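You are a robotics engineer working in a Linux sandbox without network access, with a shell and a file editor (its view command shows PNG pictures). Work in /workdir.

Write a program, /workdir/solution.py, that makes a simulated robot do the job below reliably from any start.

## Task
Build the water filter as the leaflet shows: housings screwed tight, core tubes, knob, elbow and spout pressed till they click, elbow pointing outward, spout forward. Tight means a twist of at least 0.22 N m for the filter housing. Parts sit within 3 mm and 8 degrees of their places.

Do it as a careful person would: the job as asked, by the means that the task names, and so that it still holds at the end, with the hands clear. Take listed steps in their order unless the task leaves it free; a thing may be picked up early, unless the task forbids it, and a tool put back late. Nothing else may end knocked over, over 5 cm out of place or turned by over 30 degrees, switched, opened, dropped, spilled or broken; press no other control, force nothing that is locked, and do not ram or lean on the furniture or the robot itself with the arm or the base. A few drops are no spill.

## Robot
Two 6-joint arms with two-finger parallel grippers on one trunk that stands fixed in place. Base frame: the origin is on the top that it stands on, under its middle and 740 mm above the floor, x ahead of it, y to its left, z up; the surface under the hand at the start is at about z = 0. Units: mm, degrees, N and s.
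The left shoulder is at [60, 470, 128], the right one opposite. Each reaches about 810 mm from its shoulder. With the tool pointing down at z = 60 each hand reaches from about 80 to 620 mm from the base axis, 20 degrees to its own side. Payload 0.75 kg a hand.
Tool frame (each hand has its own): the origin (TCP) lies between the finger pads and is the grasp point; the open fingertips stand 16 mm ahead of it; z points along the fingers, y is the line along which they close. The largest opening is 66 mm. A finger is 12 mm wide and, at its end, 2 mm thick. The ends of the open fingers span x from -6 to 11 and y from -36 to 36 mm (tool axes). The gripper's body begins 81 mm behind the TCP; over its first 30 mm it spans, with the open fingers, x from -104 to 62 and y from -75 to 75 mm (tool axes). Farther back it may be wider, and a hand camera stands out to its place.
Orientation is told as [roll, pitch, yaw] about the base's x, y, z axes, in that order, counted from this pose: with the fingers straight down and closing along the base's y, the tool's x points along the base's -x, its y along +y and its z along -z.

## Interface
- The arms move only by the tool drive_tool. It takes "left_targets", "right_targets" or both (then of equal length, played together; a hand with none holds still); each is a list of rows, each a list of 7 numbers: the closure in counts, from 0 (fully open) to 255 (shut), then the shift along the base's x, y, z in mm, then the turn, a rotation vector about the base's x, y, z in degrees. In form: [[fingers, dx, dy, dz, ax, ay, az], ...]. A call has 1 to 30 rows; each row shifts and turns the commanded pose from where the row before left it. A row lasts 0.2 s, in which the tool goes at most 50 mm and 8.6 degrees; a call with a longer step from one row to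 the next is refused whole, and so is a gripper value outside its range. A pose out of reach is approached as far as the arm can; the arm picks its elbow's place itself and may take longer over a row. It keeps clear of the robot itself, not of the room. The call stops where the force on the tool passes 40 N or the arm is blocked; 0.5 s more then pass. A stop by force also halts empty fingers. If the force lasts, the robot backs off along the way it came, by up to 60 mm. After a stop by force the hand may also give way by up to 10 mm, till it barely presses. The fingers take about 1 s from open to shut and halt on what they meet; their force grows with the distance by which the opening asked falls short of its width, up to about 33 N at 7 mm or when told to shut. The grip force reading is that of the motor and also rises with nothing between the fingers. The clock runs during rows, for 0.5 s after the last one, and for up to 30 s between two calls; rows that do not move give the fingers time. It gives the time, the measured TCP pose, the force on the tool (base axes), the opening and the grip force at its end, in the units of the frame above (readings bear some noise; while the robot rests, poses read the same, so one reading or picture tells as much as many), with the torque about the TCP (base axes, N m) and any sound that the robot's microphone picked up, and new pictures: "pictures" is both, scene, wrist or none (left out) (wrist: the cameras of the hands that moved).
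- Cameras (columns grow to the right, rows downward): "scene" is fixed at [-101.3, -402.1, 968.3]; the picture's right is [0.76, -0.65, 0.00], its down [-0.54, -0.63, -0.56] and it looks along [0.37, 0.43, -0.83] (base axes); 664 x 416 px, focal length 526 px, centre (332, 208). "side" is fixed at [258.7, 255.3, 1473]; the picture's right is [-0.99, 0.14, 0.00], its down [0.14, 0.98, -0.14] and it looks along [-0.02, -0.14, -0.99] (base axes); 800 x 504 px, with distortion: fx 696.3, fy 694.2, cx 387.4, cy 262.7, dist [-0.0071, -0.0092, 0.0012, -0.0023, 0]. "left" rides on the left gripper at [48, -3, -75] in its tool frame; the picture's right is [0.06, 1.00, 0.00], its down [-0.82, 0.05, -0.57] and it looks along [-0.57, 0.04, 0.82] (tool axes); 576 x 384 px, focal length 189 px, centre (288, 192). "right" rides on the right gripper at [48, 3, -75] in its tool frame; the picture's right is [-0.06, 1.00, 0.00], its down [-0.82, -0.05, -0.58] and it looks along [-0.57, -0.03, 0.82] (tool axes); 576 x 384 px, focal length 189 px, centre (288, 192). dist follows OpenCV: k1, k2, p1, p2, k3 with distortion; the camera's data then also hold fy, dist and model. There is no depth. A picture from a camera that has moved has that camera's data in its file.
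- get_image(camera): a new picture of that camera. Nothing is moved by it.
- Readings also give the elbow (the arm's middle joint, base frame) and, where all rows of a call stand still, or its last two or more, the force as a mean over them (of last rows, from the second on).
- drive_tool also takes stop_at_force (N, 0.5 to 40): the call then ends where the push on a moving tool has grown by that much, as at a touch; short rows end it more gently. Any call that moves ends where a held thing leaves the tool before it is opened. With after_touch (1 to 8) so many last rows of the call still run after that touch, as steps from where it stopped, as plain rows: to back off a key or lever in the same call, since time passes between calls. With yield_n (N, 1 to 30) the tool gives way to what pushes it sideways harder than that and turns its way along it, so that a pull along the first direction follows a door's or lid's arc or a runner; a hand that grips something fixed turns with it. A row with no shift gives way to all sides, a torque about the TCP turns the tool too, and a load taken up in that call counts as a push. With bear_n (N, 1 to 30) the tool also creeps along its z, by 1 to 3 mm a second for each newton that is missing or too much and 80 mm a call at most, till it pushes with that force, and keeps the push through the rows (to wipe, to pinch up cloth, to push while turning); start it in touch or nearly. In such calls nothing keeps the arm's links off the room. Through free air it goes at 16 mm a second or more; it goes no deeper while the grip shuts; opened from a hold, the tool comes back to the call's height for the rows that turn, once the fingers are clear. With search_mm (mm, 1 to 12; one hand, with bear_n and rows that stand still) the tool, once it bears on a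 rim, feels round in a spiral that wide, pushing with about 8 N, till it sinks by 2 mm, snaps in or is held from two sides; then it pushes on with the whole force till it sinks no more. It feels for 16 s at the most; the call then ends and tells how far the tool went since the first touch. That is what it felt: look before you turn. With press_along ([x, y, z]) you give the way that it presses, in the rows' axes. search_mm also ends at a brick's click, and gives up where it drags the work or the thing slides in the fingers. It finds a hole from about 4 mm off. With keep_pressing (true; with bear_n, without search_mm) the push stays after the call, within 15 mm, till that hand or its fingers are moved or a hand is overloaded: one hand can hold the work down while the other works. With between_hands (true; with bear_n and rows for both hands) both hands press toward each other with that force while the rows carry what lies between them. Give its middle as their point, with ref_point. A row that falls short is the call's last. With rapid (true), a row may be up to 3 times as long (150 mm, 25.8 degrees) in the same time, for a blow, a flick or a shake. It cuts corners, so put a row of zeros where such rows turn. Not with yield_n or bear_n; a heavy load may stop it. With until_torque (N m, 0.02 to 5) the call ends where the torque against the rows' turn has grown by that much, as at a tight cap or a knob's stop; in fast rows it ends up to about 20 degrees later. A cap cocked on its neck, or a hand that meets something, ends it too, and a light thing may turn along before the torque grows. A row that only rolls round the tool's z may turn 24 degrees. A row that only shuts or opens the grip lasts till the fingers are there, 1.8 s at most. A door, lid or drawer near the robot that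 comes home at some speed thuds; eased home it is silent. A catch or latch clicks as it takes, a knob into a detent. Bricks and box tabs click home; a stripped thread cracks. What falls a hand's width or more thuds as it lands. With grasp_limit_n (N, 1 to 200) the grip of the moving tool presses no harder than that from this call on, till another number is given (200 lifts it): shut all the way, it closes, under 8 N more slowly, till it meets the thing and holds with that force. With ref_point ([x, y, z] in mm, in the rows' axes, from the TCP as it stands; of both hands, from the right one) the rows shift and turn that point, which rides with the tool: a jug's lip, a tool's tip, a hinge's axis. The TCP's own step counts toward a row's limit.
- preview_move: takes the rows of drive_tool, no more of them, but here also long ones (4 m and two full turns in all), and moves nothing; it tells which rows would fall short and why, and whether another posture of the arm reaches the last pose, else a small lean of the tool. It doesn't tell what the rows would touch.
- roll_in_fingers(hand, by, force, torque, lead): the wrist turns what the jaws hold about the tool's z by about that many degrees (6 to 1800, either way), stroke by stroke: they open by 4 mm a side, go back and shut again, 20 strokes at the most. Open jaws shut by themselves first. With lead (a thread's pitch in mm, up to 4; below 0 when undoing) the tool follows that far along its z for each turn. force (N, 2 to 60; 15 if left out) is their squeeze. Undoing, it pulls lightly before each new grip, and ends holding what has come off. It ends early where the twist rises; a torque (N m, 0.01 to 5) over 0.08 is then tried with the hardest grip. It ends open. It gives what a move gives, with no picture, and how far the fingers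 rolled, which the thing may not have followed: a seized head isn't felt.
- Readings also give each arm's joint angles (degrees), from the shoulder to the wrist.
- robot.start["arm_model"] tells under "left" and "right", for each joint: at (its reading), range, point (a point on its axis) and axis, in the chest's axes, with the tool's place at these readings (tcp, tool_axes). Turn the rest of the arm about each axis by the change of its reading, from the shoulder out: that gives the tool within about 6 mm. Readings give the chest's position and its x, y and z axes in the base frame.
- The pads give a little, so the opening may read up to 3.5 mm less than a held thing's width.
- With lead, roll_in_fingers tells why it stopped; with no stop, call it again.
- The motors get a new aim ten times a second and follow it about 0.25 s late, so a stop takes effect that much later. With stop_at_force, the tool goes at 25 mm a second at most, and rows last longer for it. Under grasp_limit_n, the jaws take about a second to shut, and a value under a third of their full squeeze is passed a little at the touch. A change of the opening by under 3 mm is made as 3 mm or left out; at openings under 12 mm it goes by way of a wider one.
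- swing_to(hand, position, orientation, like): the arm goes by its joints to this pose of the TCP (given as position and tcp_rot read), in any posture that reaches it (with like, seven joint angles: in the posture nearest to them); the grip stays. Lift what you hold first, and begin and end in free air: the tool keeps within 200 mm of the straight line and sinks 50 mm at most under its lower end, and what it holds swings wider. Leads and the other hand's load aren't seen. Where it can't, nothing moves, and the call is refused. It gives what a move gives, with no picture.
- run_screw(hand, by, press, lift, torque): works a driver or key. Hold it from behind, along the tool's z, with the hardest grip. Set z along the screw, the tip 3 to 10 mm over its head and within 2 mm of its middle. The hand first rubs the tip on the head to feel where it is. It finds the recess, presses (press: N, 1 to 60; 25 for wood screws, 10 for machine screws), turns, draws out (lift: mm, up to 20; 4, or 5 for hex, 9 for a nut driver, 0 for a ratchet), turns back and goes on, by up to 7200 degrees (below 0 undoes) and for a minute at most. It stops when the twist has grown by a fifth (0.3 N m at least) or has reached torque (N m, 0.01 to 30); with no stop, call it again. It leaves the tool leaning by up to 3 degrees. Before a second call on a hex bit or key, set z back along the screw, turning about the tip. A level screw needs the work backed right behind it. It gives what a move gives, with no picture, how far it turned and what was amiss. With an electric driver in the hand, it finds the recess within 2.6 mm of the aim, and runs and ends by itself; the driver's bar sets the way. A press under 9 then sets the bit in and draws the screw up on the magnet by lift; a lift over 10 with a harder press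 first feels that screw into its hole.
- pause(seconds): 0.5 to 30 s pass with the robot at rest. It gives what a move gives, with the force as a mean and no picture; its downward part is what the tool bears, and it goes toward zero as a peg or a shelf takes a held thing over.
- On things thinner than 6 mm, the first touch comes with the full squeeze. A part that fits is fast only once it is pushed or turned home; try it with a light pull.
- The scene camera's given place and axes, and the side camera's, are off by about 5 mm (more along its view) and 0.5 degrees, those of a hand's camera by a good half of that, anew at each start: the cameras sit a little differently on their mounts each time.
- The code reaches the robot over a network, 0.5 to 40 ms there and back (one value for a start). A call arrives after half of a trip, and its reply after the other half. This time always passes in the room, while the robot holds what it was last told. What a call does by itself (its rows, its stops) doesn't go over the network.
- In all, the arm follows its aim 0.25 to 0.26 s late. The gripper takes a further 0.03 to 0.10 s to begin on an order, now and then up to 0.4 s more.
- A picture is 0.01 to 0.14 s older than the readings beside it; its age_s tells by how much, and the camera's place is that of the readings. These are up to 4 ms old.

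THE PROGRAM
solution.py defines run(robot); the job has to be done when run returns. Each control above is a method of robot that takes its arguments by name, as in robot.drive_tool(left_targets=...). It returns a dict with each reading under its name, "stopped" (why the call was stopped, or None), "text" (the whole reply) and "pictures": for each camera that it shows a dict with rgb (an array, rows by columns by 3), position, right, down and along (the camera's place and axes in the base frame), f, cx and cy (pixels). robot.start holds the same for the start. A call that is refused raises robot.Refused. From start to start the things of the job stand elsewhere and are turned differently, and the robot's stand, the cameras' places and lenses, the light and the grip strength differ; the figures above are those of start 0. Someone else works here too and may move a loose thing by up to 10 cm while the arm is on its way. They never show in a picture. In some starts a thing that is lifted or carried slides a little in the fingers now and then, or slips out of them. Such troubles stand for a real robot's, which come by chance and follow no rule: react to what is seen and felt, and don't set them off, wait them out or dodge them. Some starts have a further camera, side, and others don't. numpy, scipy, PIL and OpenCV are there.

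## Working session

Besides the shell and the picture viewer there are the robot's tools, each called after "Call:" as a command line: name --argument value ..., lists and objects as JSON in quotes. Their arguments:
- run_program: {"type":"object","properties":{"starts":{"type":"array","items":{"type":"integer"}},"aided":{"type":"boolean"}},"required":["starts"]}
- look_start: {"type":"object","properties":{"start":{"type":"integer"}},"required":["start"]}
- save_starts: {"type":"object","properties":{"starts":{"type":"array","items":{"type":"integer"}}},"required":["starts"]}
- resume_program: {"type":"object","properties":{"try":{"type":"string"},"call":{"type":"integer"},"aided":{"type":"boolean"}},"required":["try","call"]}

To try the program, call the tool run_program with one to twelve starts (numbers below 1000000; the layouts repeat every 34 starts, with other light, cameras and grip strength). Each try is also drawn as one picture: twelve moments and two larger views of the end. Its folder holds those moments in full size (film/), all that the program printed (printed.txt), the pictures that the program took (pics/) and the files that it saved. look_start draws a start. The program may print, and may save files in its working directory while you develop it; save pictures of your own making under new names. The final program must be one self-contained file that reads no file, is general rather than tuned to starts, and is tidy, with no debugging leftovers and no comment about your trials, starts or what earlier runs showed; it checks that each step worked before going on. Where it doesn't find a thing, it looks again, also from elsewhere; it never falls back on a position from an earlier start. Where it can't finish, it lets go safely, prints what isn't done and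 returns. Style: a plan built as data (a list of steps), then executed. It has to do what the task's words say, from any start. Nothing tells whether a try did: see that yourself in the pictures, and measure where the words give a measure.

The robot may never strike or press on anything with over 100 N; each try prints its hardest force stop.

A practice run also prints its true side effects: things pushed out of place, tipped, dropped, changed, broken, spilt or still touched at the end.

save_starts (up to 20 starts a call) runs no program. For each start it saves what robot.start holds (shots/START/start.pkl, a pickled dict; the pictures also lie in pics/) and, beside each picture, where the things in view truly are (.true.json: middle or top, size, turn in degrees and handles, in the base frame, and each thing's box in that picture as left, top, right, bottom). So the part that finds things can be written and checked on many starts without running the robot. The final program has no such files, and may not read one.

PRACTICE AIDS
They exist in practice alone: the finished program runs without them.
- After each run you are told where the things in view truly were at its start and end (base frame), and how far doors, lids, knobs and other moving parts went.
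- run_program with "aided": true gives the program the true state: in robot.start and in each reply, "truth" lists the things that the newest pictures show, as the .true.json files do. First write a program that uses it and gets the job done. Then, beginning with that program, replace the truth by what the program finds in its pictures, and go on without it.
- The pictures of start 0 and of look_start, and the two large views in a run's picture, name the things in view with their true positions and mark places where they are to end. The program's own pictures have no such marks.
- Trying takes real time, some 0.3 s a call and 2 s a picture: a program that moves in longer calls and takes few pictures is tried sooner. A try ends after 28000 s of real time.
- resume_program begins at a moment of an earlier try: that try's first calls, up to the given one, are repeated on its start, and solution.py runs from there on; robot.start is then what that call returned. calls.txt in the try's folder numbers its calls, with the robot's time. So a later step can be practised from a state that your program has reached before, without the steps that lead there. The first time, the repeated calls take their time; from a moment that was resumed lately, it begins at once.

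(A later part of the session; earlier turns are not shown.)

```bash
cd /workdir && cat src/job.py
```

```text
# ---------------------------------------------------------------- handling the parts

TAKE_RISE, SLACK = 45.0, 2.0
FINGERTIPS = np.array([PAD_X, 0, FINGERTIP])


@dataclass
class Step:
    """One part to fit. Heights are those of its lower end: where it meets its place, how far it goes freely
    while it is held, where it ends, and what it has to pass over on the way."""
    what: str
    kind: str
    place: tuple
    rim: float
    free: float
    seat: float
    fasten: str = "lay"
    pointing: float = 0.0
    over: float = 0.0

    @property
    def top(self):
        """The height above which the part is carried to its place."""
        return max(self.rim, self.over)

    @property
    def inside(self):
        """Below this height the part has surely gone in; after a very short way that can't be felt."""
        way = self.rim - self.free
        return self.rim - min(way / 2, 3) if way > 3.2 else np.inf

    def pose(self, height):
        return at(*self.place, height) @ spun(self.pointing)


class Handler(Workplace):
    """Takes parts up, follows them in the fingers and puts them down."""

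    def __init__(self, robot):
        super().__init__(robot)
        self.last_seen = []
        for kind in KINDS.values():
            kind.grasps = Grasps(kind, kind.grips)

    def loose(self, name):
        return [part for part in self.parts if part.name == name and part.seat is None]

    def lose(self, part, point):
        """Note that a part has to be looked for, beginning near a point."""
        self.parts.remove(part)
        self.last_seen.append((part.kind, np.array(point)))

    def look_for(self, kind):
        """Find a loose part of a kind if none is known, and how it is turned. Returns whether one is at hand."""
        if not self.loose(kind.name) and not self.search_table(kind):
            self.doubted = []
            raise Failure(f"no {kind.name} is to be seen")
        for part in self.loose(kind.name):
            if kind.tall and part.T[2, 2] > 0.9:
                T = self.see_turn(part)
                if T is None:
                    self.lose(part, part.T[:3, 3])
                else:
                    part.T = T
        return bool(self.loose(kind.name))

    def free_spots(self, part, radius, count):
        """Some places with room to put a part down, by turns near where it is and where both arms reach."""
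        points = np.array([(x, y, 8.0) for x in range(135, 481, 15) for y in range(-345, 481, 15)])
        room = np.min([body.gap(points, radius + 60) for body in self.standing([part])], axis=0) - radius
        anchors, spots = [(2 * part.middle + self.base.T[:3, 3]) / 3, (250, 0, 0)], []
        while len(spots) < count and room.max() > 14:
            away = np.linalg.norm(points - anchors[len(spots) % 2], axis=1)
            worth = np.where(room > 14, np.minimum(room, 50) - 0.2 * away, -np.inf)
            spots.append(at(*points[worth.argmax(), :2]))
            room[np.linalg.norm(points - points[worth.argmax()], axis=1) < 50] = 0
        return spots

    def costs_at(self, part, T):
        """For each arm, the cost of each grasp of a part that rests at a pose."""
        return np.array([grasp_costs(arm, part.kind, T, approach_opening, TAKE_RISE, self.standing([part])) for arm in self.arms])

    def standing_stopovers(self, part):
        """Poses in which a part could be stood on the table, each with the costs of its grasps there."""
        for spot in self.free_spots(part, part.solids[0].radius, 14) if part.kind.stands else ():
            costs = self.costs_at(part, at(0, 0, 1) @ spot)
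            for turns in range(1 if part.kind.round else len(TURNS)):
                yield spot @ TURNS[turns], np.roll(costs, -turns, 2)

    def lying_stopovers(self, part):
        """The same for a part that is laid down as it lay, but elsewhere and turned; or on its side, if it stood on its head."""
        middle = part.middle
        rest = at(-middle[0], -middle[1], -self.level(middle)) @ part.T if part.T[2, 2] > -0.9 else part.kind.rests[0]
        for spot in self.free_spots(part, 0.85 * part.reach, 4) if part.T[2, 2] < 0.9 else ():
            for turning in TURNS[::2]:
                yield spot @ turning @ rest, self.costs_at(part, spot @ turning @ rest)

    def permitted(self, arm, tool):
        """Whether the robot lets a hand come to a pose, with some room to spare; near the shoulder it is asked."""
        if shoulder_room(arm, tool) > 25:
            return True
        self.park([other for other in self.arms if other is not arm])
        nearer = at(*4 * unit(arm.kin.shoulder[:2] - tool[:2, 3])) @ tool
        return arm.reaches(route(arm, at(0, 0, TAKE_RISE) @ nearer, self.obstacles(arm)) + [arm.kin.inverse(nearer)])

    def choose(self, step):
        """The easiest way to get a part of the step's kind to its place, or at least a stage nearer to it."""
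        kind, parts = KINDS[step.kind], self.loose(step.kind)
        parts = [part for part in parts if self.level(part.middle) == BASE_TOP] or parts
        target, rise = self.base.T @ step.pose(step.free + 1.5), step.top - step.free + 12
        leave = np.array([grasp_costs(arm, kind, target, release_opening, rise, self.standing(), step.fasten == "click")
                          for arm in self.arms])
        leave += np.array([[10.0 * grip.lying] for grip, _ in kind.grasps.classes])
        ways = [Ways(self.arms, part, self.costs_at(part, part.T), leave) for part in parts]
        for enough, stopovers in ((5, self.standing_stopovers), (13, self.lying_stopovers)):
            if min(way.best().cost for way in ways) > enough:
                for way in ways:
                    way.widen(stopovers(way.part))
        while True:
            way = min(ways, key=lambda option: option.best().cost)
            best = way.best()
            if not np.isfinite(best.cost):
                for part in parts:
                    self.lose(part, part.middle)
                raise Failure(f"there is no way to bring the {step.kind} to its place")
            if self.permitted(best.arm, best.part.T @ kind.grasps.tools[best.grasp]):
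                break
            way.bar(best)
        trace("choose", step.what, best.arm.hand, best.cost, kind.grasps.classes[best.grasp[0]][0].height, kind.grasps.classes[best.grasp[0]][1], int(best.grasp[1]), best.part.T[:3, 3], None if best.stopover is None else best.stopover[:3, 2:].T.ravel())  # dbg
        return best

    def confirm(self, view, part, reach):
        """A loose part's pose as a close view shows it, or None if it is not there."""
        keep("confirm", self, view.arm, part=self.parts.index(part), reach=reach)  # dbg
        kind, others, upright = part.kind, self.things([part]), part.T[2, 2] > 0.99
        leans = all(angle(part.T[2, :3], rest[2, :3]) > 4 for rest in kind.rests) and (abs(part.T[2, 2]) > 0.07 or not kind.round)
        turns = not upright or not kind.round and not kind.tall
        if any(np.linalg.norm(part.T[:3, 3] - T[:3, 3]) < 6 for T in self.racked(kind)) and kind.name != "ring":
            reach = min(reach, 6)
        shifts = np.linspace(-reach, reach, 2 * int(reach / 1.3) + 1)
        swept = sweep([view], part, others, spread(part.T, shifts, shifts, (-8, -4, 0, 4, 8) if turns else (0,)))
        prior = (3, 3, 1.5, 2, 2, 6) if leans else (3, 3, 1.0, 0.3, 0.3, 6 if turns else 0.02)

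        def tested(guess, doubt=0.0):
            score, T = examine([view], part.moved(guess), others, prior, (4, 2.5, 1.5, 1.5))
            return score - doubt, T

        tried = [tested(part.T), tested(swept)]
        if upright and turns and reach > 3:
            tried += [tested(swept @ spun(yaw), 0.04) for yaw in range(20, 360, 20)]
        score, T = max(tried, key=lambda option: option[0])
        if 0.15 < score < 0.5:
            tried += [tested(at(*unit(view.eye - apply(T, part.centre)) * way) @ T, 0.1) for way in (-5, 5)]
            score, T = max(tried, key=lambda option: option[0])
        trace("confirm", part.name, score, difference(T, part.T, part.centre), np.sort([s for s, _ in tried])[::-1][:3], "leans" * bool(leans))  # dbg
        if score < 0.32:
            return None
        part.T = nudged(part.T, difference(T, part.T, part.centre) * (1, 1, 0, leans, leans, 1), part.centre)
        return T

    def holds(self, arm):
        return -4 < arm.width - arm.grip.width < 2

    def take(self, transfer):
        """Pick a part up; false if a close look shows that it has to be taken in another way,
        or if it eludes the hand time and again."""
        arm, part, kind = transfer.arm, transfer.part, transfer.part.kind
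        grip, tool = kind.grasps.classes[transfer.grasp[0]][0], kind.grasps.tools[transfer.grasp]
        planned = part.T @ tool
        if part.misses > 3:
            self.doubted.append(part)
            self.lose(part, part.middle)
            return False
        part.misses += 1
        arm.shunned.append(planned)
        arm.open_to(approach_opening(grip))
        self.go(arm, backed_off(planned, part, FAR - 1), picture=True)
        view = self.view(arm.hand, arm.reply)
        seen = self.confirm(view, part, 14)
        if seen is None:
            before = part.T
            if self.level(part.middle) == RACK_TOP:
                self.find_again(arm, self.rack)
            if np.linalg.norm(difference(part.T, before)[:3]) < 5:
                self.lose(part, part.middle)
            return False
        if kind.lid and seen[2, 2] > 0.9 and stands_open(view, part.moved(seen)):
            part.T = part.T @ upturned(kind.lid)
        change = difference(part.T @ tool, planned)
        if np.linalg.norm(change[:3]) > 6 or np.linalg.norm(change[3:]) > 10:
            arm.shunned.pop()
            return False
        part.misses += 1
        above = backed_off(seen @ tool, part.moved(seen), 5)
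        arm.follow(arm.line(above) + arm.line(seen @ tool, 10, above), picture=True)
        closer = self.confirm(self.view(arm.hand, arm.reply), part, 3)
        seen = seen if closer is None else closer
        if arm.settle(seen @ tool, across=1.3, height=1.2, lean=1.5, tries=5) > 5:
            raise Failure(f"something keeps the fingers from the {part.name}")
        if arm.borne > 2 * TOUCH:
            arm.relax()
        arm.fingers(0)
        trace("gripped", arm.width, arm.reply[arm.hand + "_gripper_force"], difference(seen @ tool, arm.T))  # dbg
        arm.part, arm.grip, arm.carried, arm.heard = part, grip, inv(arm.T) @ seen, ""
        arm.pinch = apply(tool, FINGERTIPS - grip.depth * EZ)
        if not self.holds(arm):
            self.let_go(arm)
            self.lose(part, part.middle)
            raise Failure(f"the fingers missed the {part.name}")
        part.misses, axis = 0, arm.carried[:3, 2]
        centring = np.r_[0, -apply(arm.carried, arm.pinch)[1], 0, np.degrees(np.cross(axis, axis * (1, 0, 1)))]
        arm.carried = nudged(arm.carried, centring, arm.pinch)
        arm.follow(arm.line(at(0, 0, 35) @ arm.T, 10), picture=True, free=False)
        arm.shunned.pop()
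        self.see_held(arm, self.view(arm.hand, arm.reply))
        return True

    def see_held(self, arm, view, pressed=False):
        """Measure how a part sits in the fingers, where it may have slid or swung, all the more if it was pressed.
        Returns whether it has."""
        keep("held", self, arm)  # dbg
        part, pivot, others = arm.part, arm.pinch, self.things()
        if not self.holds(arm):
            raise Failure(f"the {part.name} has slipped from the fingers")
        spin = 0.02 if part.kind.tall or part.kind.round and not arm.grip.aside else 4.0

        def fitted(carried, prior):
            axes = np.c_[np.cross(EY, carried[:3, 2]), EY, carried[:3, 2]]
            T, agreed, count = fit([view], part.moved(arm.T @ carried), others, prior, widths=(5, 3, 2, 1.5, 1.5),
                                   place=lambda x: arm.T @ nudged(carried, np.r_[x[:3], axes @ x[3:]], pivot))
            return agreed / (count + 20), inv(arm.T) @ T, count

        firm = fitted(arm.carried, np.array([1.5, 0.7, 0.8, 2.0 if arm.grip.aside else 0.4, 0.6, spin]))
        way_out = FINGERTIP + 1 - apply(arm.carried, pivot)[2]
        slides = [arm.T @ nudged(arm.carried, np.array([x, 0, z, 0, swing, 0]), pivot)
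                  for x in np.arange(-7.5, 8, 1.5) for z in np.arange(-9, np.clip(way_out, 1, 10), 1.5)
                  for swing in range(-24, 25, 3)]
        guess = inv(arm.T) @ sweep([view], part.moved(arm.T @ firm[1]), others, np.array(slides))
        slid = fitted(guess, np.array([2.5, 0.7, 2.5, 3.0 if arm.grip.aside else 0.7, 4.0, spin]))
        doubt = 0.03 if pressed else 0.09 + 4.5 / (firm[2] + 20) + 0.003 * angle(slid[1][:3, 2], firm[1][:3, 2])
        trace("held", part.name, arm.width, "SLID" * bool(slid[0] > firm[0] + doubt), firm[0], difference(firm[1], arm.carried, pivot), slid[0], difference(slid[1], arm.carried, pivot))  # dbg
        arm.sureness, arm.carried, _ = slid if slid[0] > firm[0] + doubt else firm
        return slid[0] > firm[0] + doubt

    def best_turn(self, arm, target, rise):
        """The turn about its own axis with which a held part is most easily left at a pose, or None if it can't be."""
        turns = TURNS if arm.part.kind.round else TURNS[:1]
        tools = target @ turns @ inv(arm.carried)
        costs = pose_costs(arm, tools, release_opening(arm.grip), rise, self.standing(), SLACK, presses=True)
        return turns[costs.argmin()] if np.isfinite(costs.min()) else None

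    def check_reach(self, arm, tool):
        """Make sure that a hand can still get to a pose, now that it is known how its part sits."""
        if np.isinf(pose_costs(arm, tool[None], arm.width, 0, self.standing(), 2 * SLACK)[0]):
            raise Failure(f"the {arm.part.name} sits badly in the fingers")

    def finger_room(self, arm, rest):
        """How far above a resting pose the held part has to stay, to keep the fingertips off the table."""
        tips = hand_spheres(arm.width)[:12]
        return max(0.0, 1.5 - np.min(apply(rest @ inv(arm.carried), tips[:, :3])[:, 2] - tips[:, 3]))

    def put_down(self, arm, rest):
        """Put the held part on the table, in a pose in which it rests."""
        part, turning = arm.part, self.best_turn(arm, at(0, 0, 3 + self.finger_room(arm, rest)) @ rest, TAKE_RISE)
        if turning is None:
            raise Failure(f"the {part.name} sits badly in the fingers")
        rest = rest @ turning
        arm.shunned.append(rest @ inv(arm.carried))
        self.go(arm, at(0, 0, 20 + self.finger_room(arm, rest)) @ rest @ inv(arm.carried), picture=True)
        self.see_held(arm, self.view(arm.hand, arm.reply))
        level = at(0, 0, self.finger_room(arm, rest)) @ rest @ inv(arm.carried)
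        self.check_reach(arm, level)
        arm.follow(arm.line(at(0, 0, 2) @ level, 6), free=False)
        arm.sink(at(0, 0, -5) @ level, apply(arm.carried, (0, 0, 0) if rest[2, 2] > 0.9 else part.centre))
< truncated lines 277-434 >
...ght)
        costs = np.array([price + pose_costs(arm, part.T @ tools, opening, rise, self.standing([part]), presses=True)
                          for arm in self.arms])
        if not np.isfinite(costs.min()):
            raise Failure(f"no hand can press the {step.kind}")
        arm, best = self.arms[costs.min(1).argmin()], costs.min(0).argmin()
        trace("hover", arm.hand, costs.min(), int(best))  # dbg
        arm.open_to(opening)
        self.go(arm, at(0, 0, rise) @ part.T @ tools[best], picture=True)
        seen = self.see_base(self.view(arm.hand, arm.reply))
        place = at(*apply(seen, (*step.place, height)) - height * EZ) @ spun(heading(seen[:3, 0]) + step.pointing)
        return arm, best, place @ tools[best]

    def install(self, arm, step, again):
        """Put the held part in its place and let go of it. Returns a view of it there."""
        turning = self.fitting_turn(arm, step)
        if turning is None:
            raise Failure(f"the {step.kind} sits badly in the fingers")
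        arm.shunned.append(self.base.T @ step.pose(step.free) @ turning @ inv(arm.carried))
        self.go(arm, self.base.T @ step.pose(step.top + 12) @ turning @ inv(arm.carried), picture=True)
        level = self.look_and_align(arm, step, pressed=again and step.kind == "tube")
        self.check_reach(arm, at(0, 0, step.free + 1.5) @ level)
        level = self.enter(arm, step, level)
        if step.fasten == "click" and ("snap" in arm.heard or not arm.part.kind.tall):
            self.press_held(arm, step, level)
        self.count_in(step, arm.part)
        self.let_go(arm)
        return self.view(arm.hand, arm.reply)

    def count_in(self, step, part):
        self.fitted[step.what], part.seat = part, step.pose(step.seat)
        part.T = self.base.T @ part.seat

    def see_fitted(self, step, view):
        """How far a part is from its seat (a nudge in the base's axes), or None if the view does not show it there."""
        part = self.fitted[step.what]
        keep("fitted", self, view.arm, part=self.parts.index(part), step=step.what)  # dbg
        base, others = self.see_base(view), self.things([part])

        def tested(guess, tilt, doubt=0.0):
            hue = 0.55 if step.kind == "ring" else 0.25
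            score, T = examine([view], part.moved(base @ guess), others, (1.5, 1.5, 3, tilt, tilt, 5), (5, 3, 2, 1.5), hue)
            return score - doubt, T

        tried = [tested(step.pose(height), 2) for height in np.arange(step.seat, min(step.rim + 1, step.seat + 30), 5)]
        if step.kind == "ring":
            tried += [tested(nudged(step.pose(step.rim - 6.5), np.r_[3 * way, 16 * np.cross(EZ, way)]), 5, 0.06)
                      for way in TURNS[::3, :3, 0]]
        score, T = max(tried, key=lambda option: option[0])
        trace("FITTED", step.what, score, difference(inv(base) @ T, part.seat), np.array([s for s, _ in tried]))  # dbg
        if score > 0.4:
            return difference(inv(base) @ T, part.seat)
        sunk = step.seat + 2 * part.reach < step.rim
        return np.zeros(6) if sunk and hue_miss([view], part.moved(base @ part.seat), others) < 0.45 else None

    def inspect(self, step, view=None):
        """The same, with further looks where a first view is lacking or does not tell."""
        off = self.see_fitted(step, view) if view else None
        point = apply(self.base.T, (*step.place, 0))[:2]
        for look in CHECK_LOOKS:
            if off is None:
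                for view in self.look_at(self.nearest_arm(point), point, *look):
                    off = self.see_fitted(step, view)
        return off

    def square(self, step):
        """Pinch the bend of the spout that is loose on its port, which turns it just the right way;
        once it has clicked, it can't be turned."""
        tools = np.array([hand_pose((BEND_AHEAD, 0, BEND.height), facing, tilt) @ at(-PAD_X, 0, BEND.depth - FINGERTIP)
                          for facing in (0, 180) for tilt in BEND.tilts])
        arm, _, level = self.hover(step, self.fitted[step.what], step.free, tools, FULL_OPENING, 40)
        arm.follow(arm.line(at(0, 0, step.free) @ level, 8))
        arm.settle(at(0, 0, step.free) @ level)
        arm.fingers(0)
        pinched = abs(arm.width - BEND.width) < 2.5
        trace("squared", arm.width, difference(arm.T, level), arm.reply[arm.hand + "_contact_force"], arm.reply[arm.hand + "_wrist_torque"])  # dbg
        arm.fingers(FULL_OPENING / 2)
        arm.follow(arm.line(at(0, 0, step.free + 40) @ level, 10))
        keep("squared", self, arm, part=self.parts.index(self.fitted[step.what]), step=step.what, pic=arm.play([], True, 1))  # dbg
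        if not pinched:
            self.fitted.pop(step.what).seat = None
            raise Failure("the spout does not point the right way")

    def tamp(self, step, height, tilt):
        """Press a part that stands in its place at some height home with the fingertips: across the way
        that they were set before, and one on the side that is tilted up. Returns a view of it."""
        part = self.fitted[step.what]
        thumbs = Grasps(part.kind, [part.kind.thumb])
        tools = thumbs.tools.reshape(-1, 4, 4)
        spans = (step.pose(0) @ tools)[:, :3, 1]
        price = thumbs.cost.ravel() + 0.4 * np.abs(spans @ tilt) + sum(8 * (spans @ span) ** 4 for span in self.spans[-3:])
        arm, best, level = self.hover(step, part, height, tools, part.kind.thumb.width, 16, price)
        level = at(0, 0, -THUMB_GAP) @ level
        self.spans.append(spans[best])
        arm.follow(arm.line(at(0, 0, height + 5) @ level, 10))
        arm.settle(at(0, 0, height + 4) @ level, FINGERTIPS, across=0.8, tries=3)
        arm.heard = ""
        arm.sink(at(0, 0, step.seat - 1) @ level, FINGERTIPS)
        self.press(arm, step, level, FINGERTIPS, 6, 30 if step.fasten == "click" else 10)
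        trace("tamped", step.what, difference(arm.T, level, FINGERTIPS))  # dbg
        arm.relax()
        arm.follow(arm.line(at(0, 0, max(height, step.rim) + 30) @ level, 10), picture=True, free=False)
        return self.view(arm.hand, arm.reply)

    def screw(self, step):
        """Turn a housing down its thread, stroke by stroke, until it is tight. Returns a view of it."""
        part, options = self.fitted[step.what], []
        tools = self.base.T @ step.pose(SCREW_GRIP) @ TURNS @ pose(TOOL_DOWN)
        for arm in self.arms:
            costs = pose_costs(arm, tools, FULL_OPENING, 30, self.standing([part]), presses=True)
            rolls = arm.kin.inverse(tools)[:, 5]
            options.append((np.minimum(costs, 50)[np.abs(rolls) < STROKE / 2].mean(), np.abs(rolls + STROKE / 2).argmin(), arm))
        _, first, arm = min(options, key=lambda option: option[0])
        trace("screw", arm.hand, [round(o[0], 2) for o in options], arm.kin.inverse(tools[first]))  # dbg
        arm.open_to(FULL_OPENING)
        self.go(arm, at(0, 0, 36) @ tools[first], picture=True)
        seen = self.see_base(self.view(arm.hand, arm.reply))
        goal = pose(tools[first][:3, :3], apply(seen, (*step.place, SCREW_GRIP)))
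        arm.follow(arm.line(goal, 10))
        for _ in range(MOST_STROKES):
            arm.follow(between(arm, arm.q, arm.kin.inverse(goal)))
            if arm.settle(goal, across=0.9, tries=3) > 5:
                raise Failure("something keeps the fingers from the housing")
            arm.fingers(0)
            if abs(arm.width - 2 * part.solids[-1].radius + 2) > 3:
                raise Failure("the fingers missed the housing")
            arm.push(arm.T, -5 * EZ, rows=2)
            if part.turned > LATE_TURN and arm.twist() < 0.15:
                arm.rub(np.array([0, 0, SCREW_GRIP - step.rim]), 4.0)
            stopped = self.stroke(arm, step)
            arm.relax()
            arm.fingers(FULL_OPENING)
            if stopped or arm.q[2] < STRETCHED:
                arm.resync()
            if step.what in self.fast:
                arm.follow(arm.line(at(0, 0, 45) @ arm.T, 12), picture=True)
                return self.view(arm.hand, arm.reply)
        raise Failure("the housing does not get tight")

    def stroke(self, arm, step):
        """Turn the gripped housing on, freely at first and then in ever smaller steps, until it is tight
        or has to be gripped anew. Returns whether a force has ended the stroke."""
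        part = self.fitted[step.what]
        start, before, gripped = arm.q[5], part.turned, arm.width
        stopped = before < RUN_DOWN - 20 and arm.roll(min(STROKE, RUN_DOWN - before), 8, until_torque=0.3)
        while True:
            part.turned, twist = before + arm.q[5] - start, arm.twist()
            trace("roll", part.turned, twist, arm.width, arm.reply[arm.hand + "_contact_force"])  # dbg
            if twist > (TIGHT if part.turned > NEARLY_DOWN else MOST_TWIST):
                self.fast.add(step.what)
            if stopped or step.what in self.fast or part.turned > before + STROKE - 6 or arm.width < gripped - 4:
                return stopped
            stopped = arm.roll(10 if twist < 0.18 else 3.5, 3)

    def secure(self, step, view):
        """See that a part is in its place, and screw or press it home where that is still to do."""
        soft, self.spans = step.kind == "ring", []
        for attempt in range(6):
            off = self.inspect(step, view)
            laid = step.fasten == "lay" and off is not None
            home = laid and off[2] < 2.8 + 2 * (attempt and not soft) and (attempt or np.hypot(*off[:2]) < 2.6)
            if home or step.what in self.fast:
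                return
            if off is None and (attempt > 1 or not soft):
                self.trace_missing(step)
                if step.what in self.fast:
                    return
            height = step.free if off is None else step.seat + max(off[2], 0)
            if laid and attempt > (3 if soft else 1) and height > step.rim - 10:
                part = self.fitted.pop(step.what)
                part.T, part.seat = at(0, 0, 3) @ self.base.T @ nudged(part.seat, off), None
                break
            if KINDS[step.kind].tall:
                self.square(step)
            tilt = np.zeros(3) if off is None else off[3:]
            view = self.screw(step) if step.fasten == "screw" else self.tamp(step, height, tilt)
        raise Failure(f"the {step.kind} does not go home")

    def trace_missing(self, step):
        """Look for a part that does not show in its place, and fail if it turns up elsewhere."""
        part = self.fitted.pop(step.what)
        self.parts.remove(part)
        found = self.search_near(part.kind, part.T[:3, 3]) or self.search_table(part.kind)
        if found and np.linalg.norm((found.middle - part.middle)[:2]) > 6:
            raise Failure(f"the {step.kind} is not in its place")
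        self.parts = [other for other in self.parts if other is not found] + [part]
        self.count_in(step, part)
        if step.fasten == "lay":
            self.fast.add(step.what)
            print(f"The {step.what} does not show clearly in its place, but it is nowhere else.")

    def find_strays(self, step):
        """Look for the parts that went astray. Returns whether one of them turns out to be in the step's place."""
        place = apply(self.base.T, (*step.place, 0))
        while self.last_seen:
            kind, point = self.last_seen.pop()
            if not self.search_near(kind, point) and kind.name == step.kind and np.linalg.norm((point - place)[:2]) < 60:
                self.parts.append(Part(kind))
                self.count_in(step, self.parts[-1])
                if self.inspect(step) is not None:
                    return True
                self.parts.remove(self.fitted.pop(step.what))
        return False

    def fetch(self, step):
        """Get a part into a hand that can bring it to its place. Returns the arm, or None if the part is in its place."""
        for _ in range(8):
            if self.find_strays(step):
                return None
            transfer = self.look_for(KINDS[step.kind]) and self.choose(step)
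            if transfer and self.take(transfer):
                if transfer.stopover is None:
                    return transfer.arm
                self.put_down(transfer.arm, transfer.stopover)
        raise Failure(f"the {step.kind} could not be taken")

    def raise_clear(self, arm, step):
        """After a trouble, note what a hand has lost or has to leave in its place, and raise the hand clear."""
        arm.relax()
        tip = apply(arm.T, arm.carried[:3, 3] if arm.part else FINGERTIPS)
        away = np.linalg.norm(tip[:2] - apply(self.base.T, (*step.place, 0))[:2])
        if arm.part and "snap" in arm.heard and away < 8:
            self.fast.add(step.what)
        if arm.part and (step.what in self.fast or not self.holds(arm)):
            part, arm.part = arm.part, None
            if away < 8 or step.what in self.fast:
                self.count_in(step, part)
            else:
                self.lose(part, tip)
        if not arm.part and arm.closure == 255:
            arm.fingers(arm.width + 10)
        rise = max(step.top + 12 - tip[2], 10 if arm.part else 30) if away < 40 else 30
        if arm.T[2, 3] < 280:
            arm.follow(arm.line(at(0, 0, rise) @ arm.T, 10), free=False)

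    def perform(self, step):
        """Do one step, with fresh tries after a trouble."""
        for attempt in range(TRIES):
            try:
                for arm in self.busy():
                    arm.resync()
                view, holder = None, next((arm for arm in self.arms if arm.part), None)
                if holder and (attempt % 2 == 0 or holder.sureness < 0.18 or self.fitting_turn(holder, step) is None):
                    self.put_aside(holder)
                    holder = None
                if step.what not in self.fitted:
                    arm = holder or self.fetch(step)
                    view = arm and self.install(arm, step, again=arm is holder)
                self.secure(step, view)
                for arm in self.arms:
                    arm.shunned = []
                return
            except (Failure, Interrupted, self.robot.Refused) as trouble:
                reason = str(trouble)
                trace("TROUBLE", step.what, trouble); print("TROUBLE", _T["n"], step.what, str(trouble)[:70])  # dbg
                for arm in self.busy():
                    with suppress(Interrupted, self.robot.Refused):
                        self.raise_clear(arm, step)
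        raise Failure(reason)

    def leave(self):
        """Put down what is held and draw the hands back."""
        for arm in self.busy():
            for _ in range(3):
                with suppress(Failure, Interrupted, self.robot.Refused):
                    if arm.part and self.holds(arm):
                        self.put_aside(arm)
                    arm.part = None
                    self.park([arm])
```

```bash
cd /workdir && sed -n 275,436p src/job.py
```

```text
        arm.follow(arm.line(at(0, 0, 2) @ level, 6), free=False)
        arm.sink(at(0, 0, -5) @ level, apply(arm.carried, (0, 0, 0) if rest[2, 2] > 0.9 else part.centre))
        trace("stood", difference(arm.T @ arm.carried, rest))  # dbg
        arm.shunned.pop()
        self.let_go(arm)
        part.T = at(*difference(part.T, rest)[:2]) @ rest
        if not (part.kind.tall and rest[2, 2] > 0.9) and self.confirm(self.view(arm.hand, arm.reply), part, 8) is None:
            self.lose(part, part.T[:3, 3])

    def put_aside(self, arm):
        """Put the held part on whatever free spot suits the hand best; askew, if it can't be put as it rests."""
        part, options = arm.part, []
        part.T = arm.T @ arm.carried
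        askew = [part.T] + [hand_pose((0, 0, 0), 0, tilt) @ arm.carried for tilt in (0, -30, 30)]
        rests = [(5 * (rest[2, 2] < 0.9), rest) for rest in part.kind.rests]
        for T in askew:
            middle, bottom = apply(T, part.centre), lowest(part, T)
            rests.append((30 + 2 * (middle[2] - bottom), at(*-middle[:2], -bottom) @ T))
        for price, rest in rests:
            rolls = TURNS if part.kind.round and price == 5 else TURNS[:1]
            spots = self.free_spots(part, 0.85 * part.reach if price else part.solids[0].radius, 6)
            for spot, roll in itertools.product(spots, rolls):
                tools = at(0, 0, 3 + self.finger_room(arm, rest @ roll)) @ spot @ TURNS @ rest @ roll @ inv(arm.carried)
                costs = pose_costs(arm, tools, release_opening(arm.grip), TAKE_RISE, self.standing())
                options.append((costs.min() + price, price, spot @ TURNS[costs.argmin()] @ rest @ roll))
        if not options:
            raise Failure(f"there is no room to put the {part.name} down")
        _, price, rest = min(options, key=lambda option: option[0])
        self.put_down(arm, rest)
        if price > 5 and part in self.parts:
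            self.lose(part, apply(rest, part.centre))

    def let_go(self, arm):
        """Open the fingers and draw them off, with a picture of what they leave."""
        arm.relax()
        q, T, part, arm.part = arm.q, arm.T, arm.part, None
        part.T = T @ arm.carried
        arm.fingers(release_opening(arm.grip))
        trace("opened", difference(arm.T, T)[:3])  # dbg
        arm.follow(arm.line(backed_off(T, part, 22), 12, T), picture=True, start=q)


# ---------------------------------------------------------------- fitting the parts

TRIES, INWARD = 7, 0.4
BEND, BEND_AHEAD = Grip(117, 9.0, 9, STEEP[:9]), 30.0
SCREW_GRIP, STROKE, RUN_DOWN, NEARLY_DOWN, LATE_TURN = 148.0, 240.0, 1020.0, 1060.0, 1400.0
TIGHT, MOST_TWIST, MOST_STROKES, STRETCHED = 0.45, 0.8, 14, 60.0
DABS = [(1.6, bearing) for bearing in (90, -90, 0, 180)] + [(2.8, bearing) for bearing in (90, -90, 30, 210, 150, -30)]
CHECK_LOOKS = [(0, -25, 200, -12), (60, 20, 200, -5), (-60, 20, 200, -5)]


class Job(Handler):
    """Fits the parts to the base, and checks each."""

    def __init__(self, robot):
        super().__init__(robot)
        self.fitted, self.fast, self.spans = {}, set(), []

    def see_base(self, view):
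        """The base's pose as an arm's camera shows it from where that arm is."""
        arm = view.arm
        held = [arm.part.moved(arm.T @ arm.carried)] if arm.part else []
        others, guess = self.things([self.base]) + held, self.base
        for wide in (False, True):
            if wide:
                shifts = np.arange(-20, 21, 2.0)
                guess = guess.moved(sweep([view], guess, others, spread(guess.T, shifts, shifts, np.arange(-8, 8.1, 1.0))))
            T, agreed, count = fit([view], guess, others, (4, 4, 2, 0.5, 0.5, 1.5), widths=(7, 4, 2.5, 1.5, 1.5))
            trace("base", int(agreed), count, difference(T, self.base.T))  # dbg
            if count < 30:
                return self.base.T
            if agreed > (0.4 if wide and np.linalg.norm(difference(T, self.base.T)[:3]) < 5 else 0.55) * count:
                self.move(self.base, at(*T[:2, 3]) @ spun(heading(T[:3, 0])))
                return T
        self.find_again(arm, self.base)
        raise Failure("the base was not where it had been")

    def look_and_align(self, arm, step, pressed=False):
        """From the hand's last picture: the tool pose that has the held part upright over its place, at height 0.
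        A tube's tip blends with the socket behind it, so only a plain slide of a tube counts."""
        view, known = self.view(arm.hand, arm.reply), arm.carried
        if not self.see_held(arm, view, pressed) and step.kind == "tube" and not pressed and not arm.grip.lying:
            arm.carried = known
        seen, held = self.see_base(view), arm.T @ arm.carried
        facing = heading(held[:3, 0]) if arm.part.kind.round else heading(seen[:3, 0]) + step.pointing
        place = at(*apply(seen, (*step.place, step.rim)) - step.rim * EZ) @ spun(facing)
        return place @ at(*-INWARD * unit(arm.pinch * (1, 1, 0)) * bool(arm.grip.aside)) @ inv(arm.carried)

    def fitting_turn(self, arm, step):
        return self.best_turn(arm, self.base.T @ step.pose(step.free + 3), step.top - step.free + 10)

    def enter(self, arm, step, level):
        """Lower the held part onto or into its place, feeling for it if need be: by rubbing, or by dabbing round it
        with a tube, which easily swings in the fingers. Returns the tool pose for height 0 with which it went in."""
        tip, floor, middle = arm.carried[:3, 3], max(step.rim - 6.5, step.free - 0.8), level
        for height in sorted({step.top, step.rim}, reverse=True):
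            arm.follow(arm.line(at(0, 0, height + 3.5) @ level, 10), free=height == step.top)
            arm.settle(at(0, 0, height + 3) @ level, tip, across=0.7 if height == step.rim else 1.2, tries=4)
        height = floor + arm.sink(at(0, 0, floor) @ level, tip)
        caught = min(step.inside, max(step.free + 1, step.rim - 3))
        rubs = [(2.5, floor + 1.3 if step.fasten == "click" else caught), (4.5, caught)]
        rubs = rubs if np.isfinite(step.inside) else [(2.0, caught)]
        rubs, dabs = (rubs[:not arm.grip.lying], DABS) if step.kind == "tube" else (rubs, ())
        for reach, above in rubs:
            if height > above:
                arm.rub(tip, reach)
                trace("rubbed", reach, difference(arm.T, level, tip))  # dbg
                height = floor + arm.sink(at(0, 0, floor) @ level, tip)
        for reach, bearing in dabs:
            if height > caught:
                level = at(*reach * turn(EZ, heading(middle[:3, 1]) + bearing) @ EX) @ middle
                arm.follow(arm.line(at(0, 0, step.rim + 3.5) @ level, 10), free=False)
                arm.settle(at(0, 0, step.rim + 3) @ level, tip, across=0.7, tries=3)
                height = floor + arm.sink(at(0, 0, floor) @ level, tip)
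                trace("dabbed", reach, bearing, difference(arm.T, middle, tip))  # dbg
        trace("enter", step.kind, difference(arm.T, level, tip))  # dbg
        if height > step.inside and step.fasten != "screw":
            raise Failure(f"the {step.kind} did not go into its place")
        if step.free < floor - 1:
            arm.follow(arm.line(at(0, 0, step.free) @ level, 8), free=False)
            if arm.sink(at(0, 0, step.free - 0.8) @ level, tip) > 4 and step.kind == "tube":
                raise Failure("the tube is stuck short of its seat")
        return level

    def press(self, arm, step, level, point, least, most):
        """Press a part down, harder whenever it does not move, until it clicks or should be home. Returns its height."""
        force, height = least, difference(arm.T, level, point)[2]
        while force <= most and "snap" not in arm.heard and height > step.seat - (3.5 if step.fasten == "click" else 0):
            try:
                arm.push(at(0, 0, max(height - 1, step.seat - 1)) @ level, -force * EZ, point)
            except Interrupted:
                force = np.inf
            before, height = height, difference(arm.T, level, point)[2]
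            trace("pressed", force, difference(arm.T, level, point), arm.reply[arm.hand + "_contact_force"], arm.heard)  # dbg
            force += 4 * (before - height < 1.2)
        if "snap" in arm.heard:
            self.fast.add(step.what)
        return height

    def press_held(self, arm, step, level):
        """Press the held part home, ever harder, as long as it stays upright over its place."""
        for least, most in ((6, 6), (10, 14), (18, 26)):
            height = self.press(arm, step, level, arm.carried[:3, 3], least, most)
            if step.what in self.fast:
                return
            if most > 6 or height > step.free + 1:
                arm.play([], picture=True, still=1)
                level = self.look_and_align(arm, step, pressed=True)
                off = difference(arm.T, level, arm.carried[:3, 3])
                trace("unclicked", off)  # dbg
                if np.hypot(*off[:2]) > 2.5 or np.hypot(*off[3:5]) > 7 or off[2] > step.rim - 2:
                    raise Failure(f"the {step.kind} does not go on straight")
        if off[2] > step.free + 2.5:
            raise Failure(f"the {step.kind} does not go on")

    def hover(self, step, part, height, tools, opening, rise, price=0.0):
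        """Bring a hand over a part that stands in its place at some height, for the easiest of some tool poses in its frame.
        Returns the arm, which pose it is, and where the hand's camera says that pose would be with the part at height 0."""
        part.T = self.base.T @ step.pose(height)
        costs = np.array([price + pose_costs(arm, part.T @ tools, opening, rise, self.standing([part]), presses=True)
                          for arm in self.arms])
```

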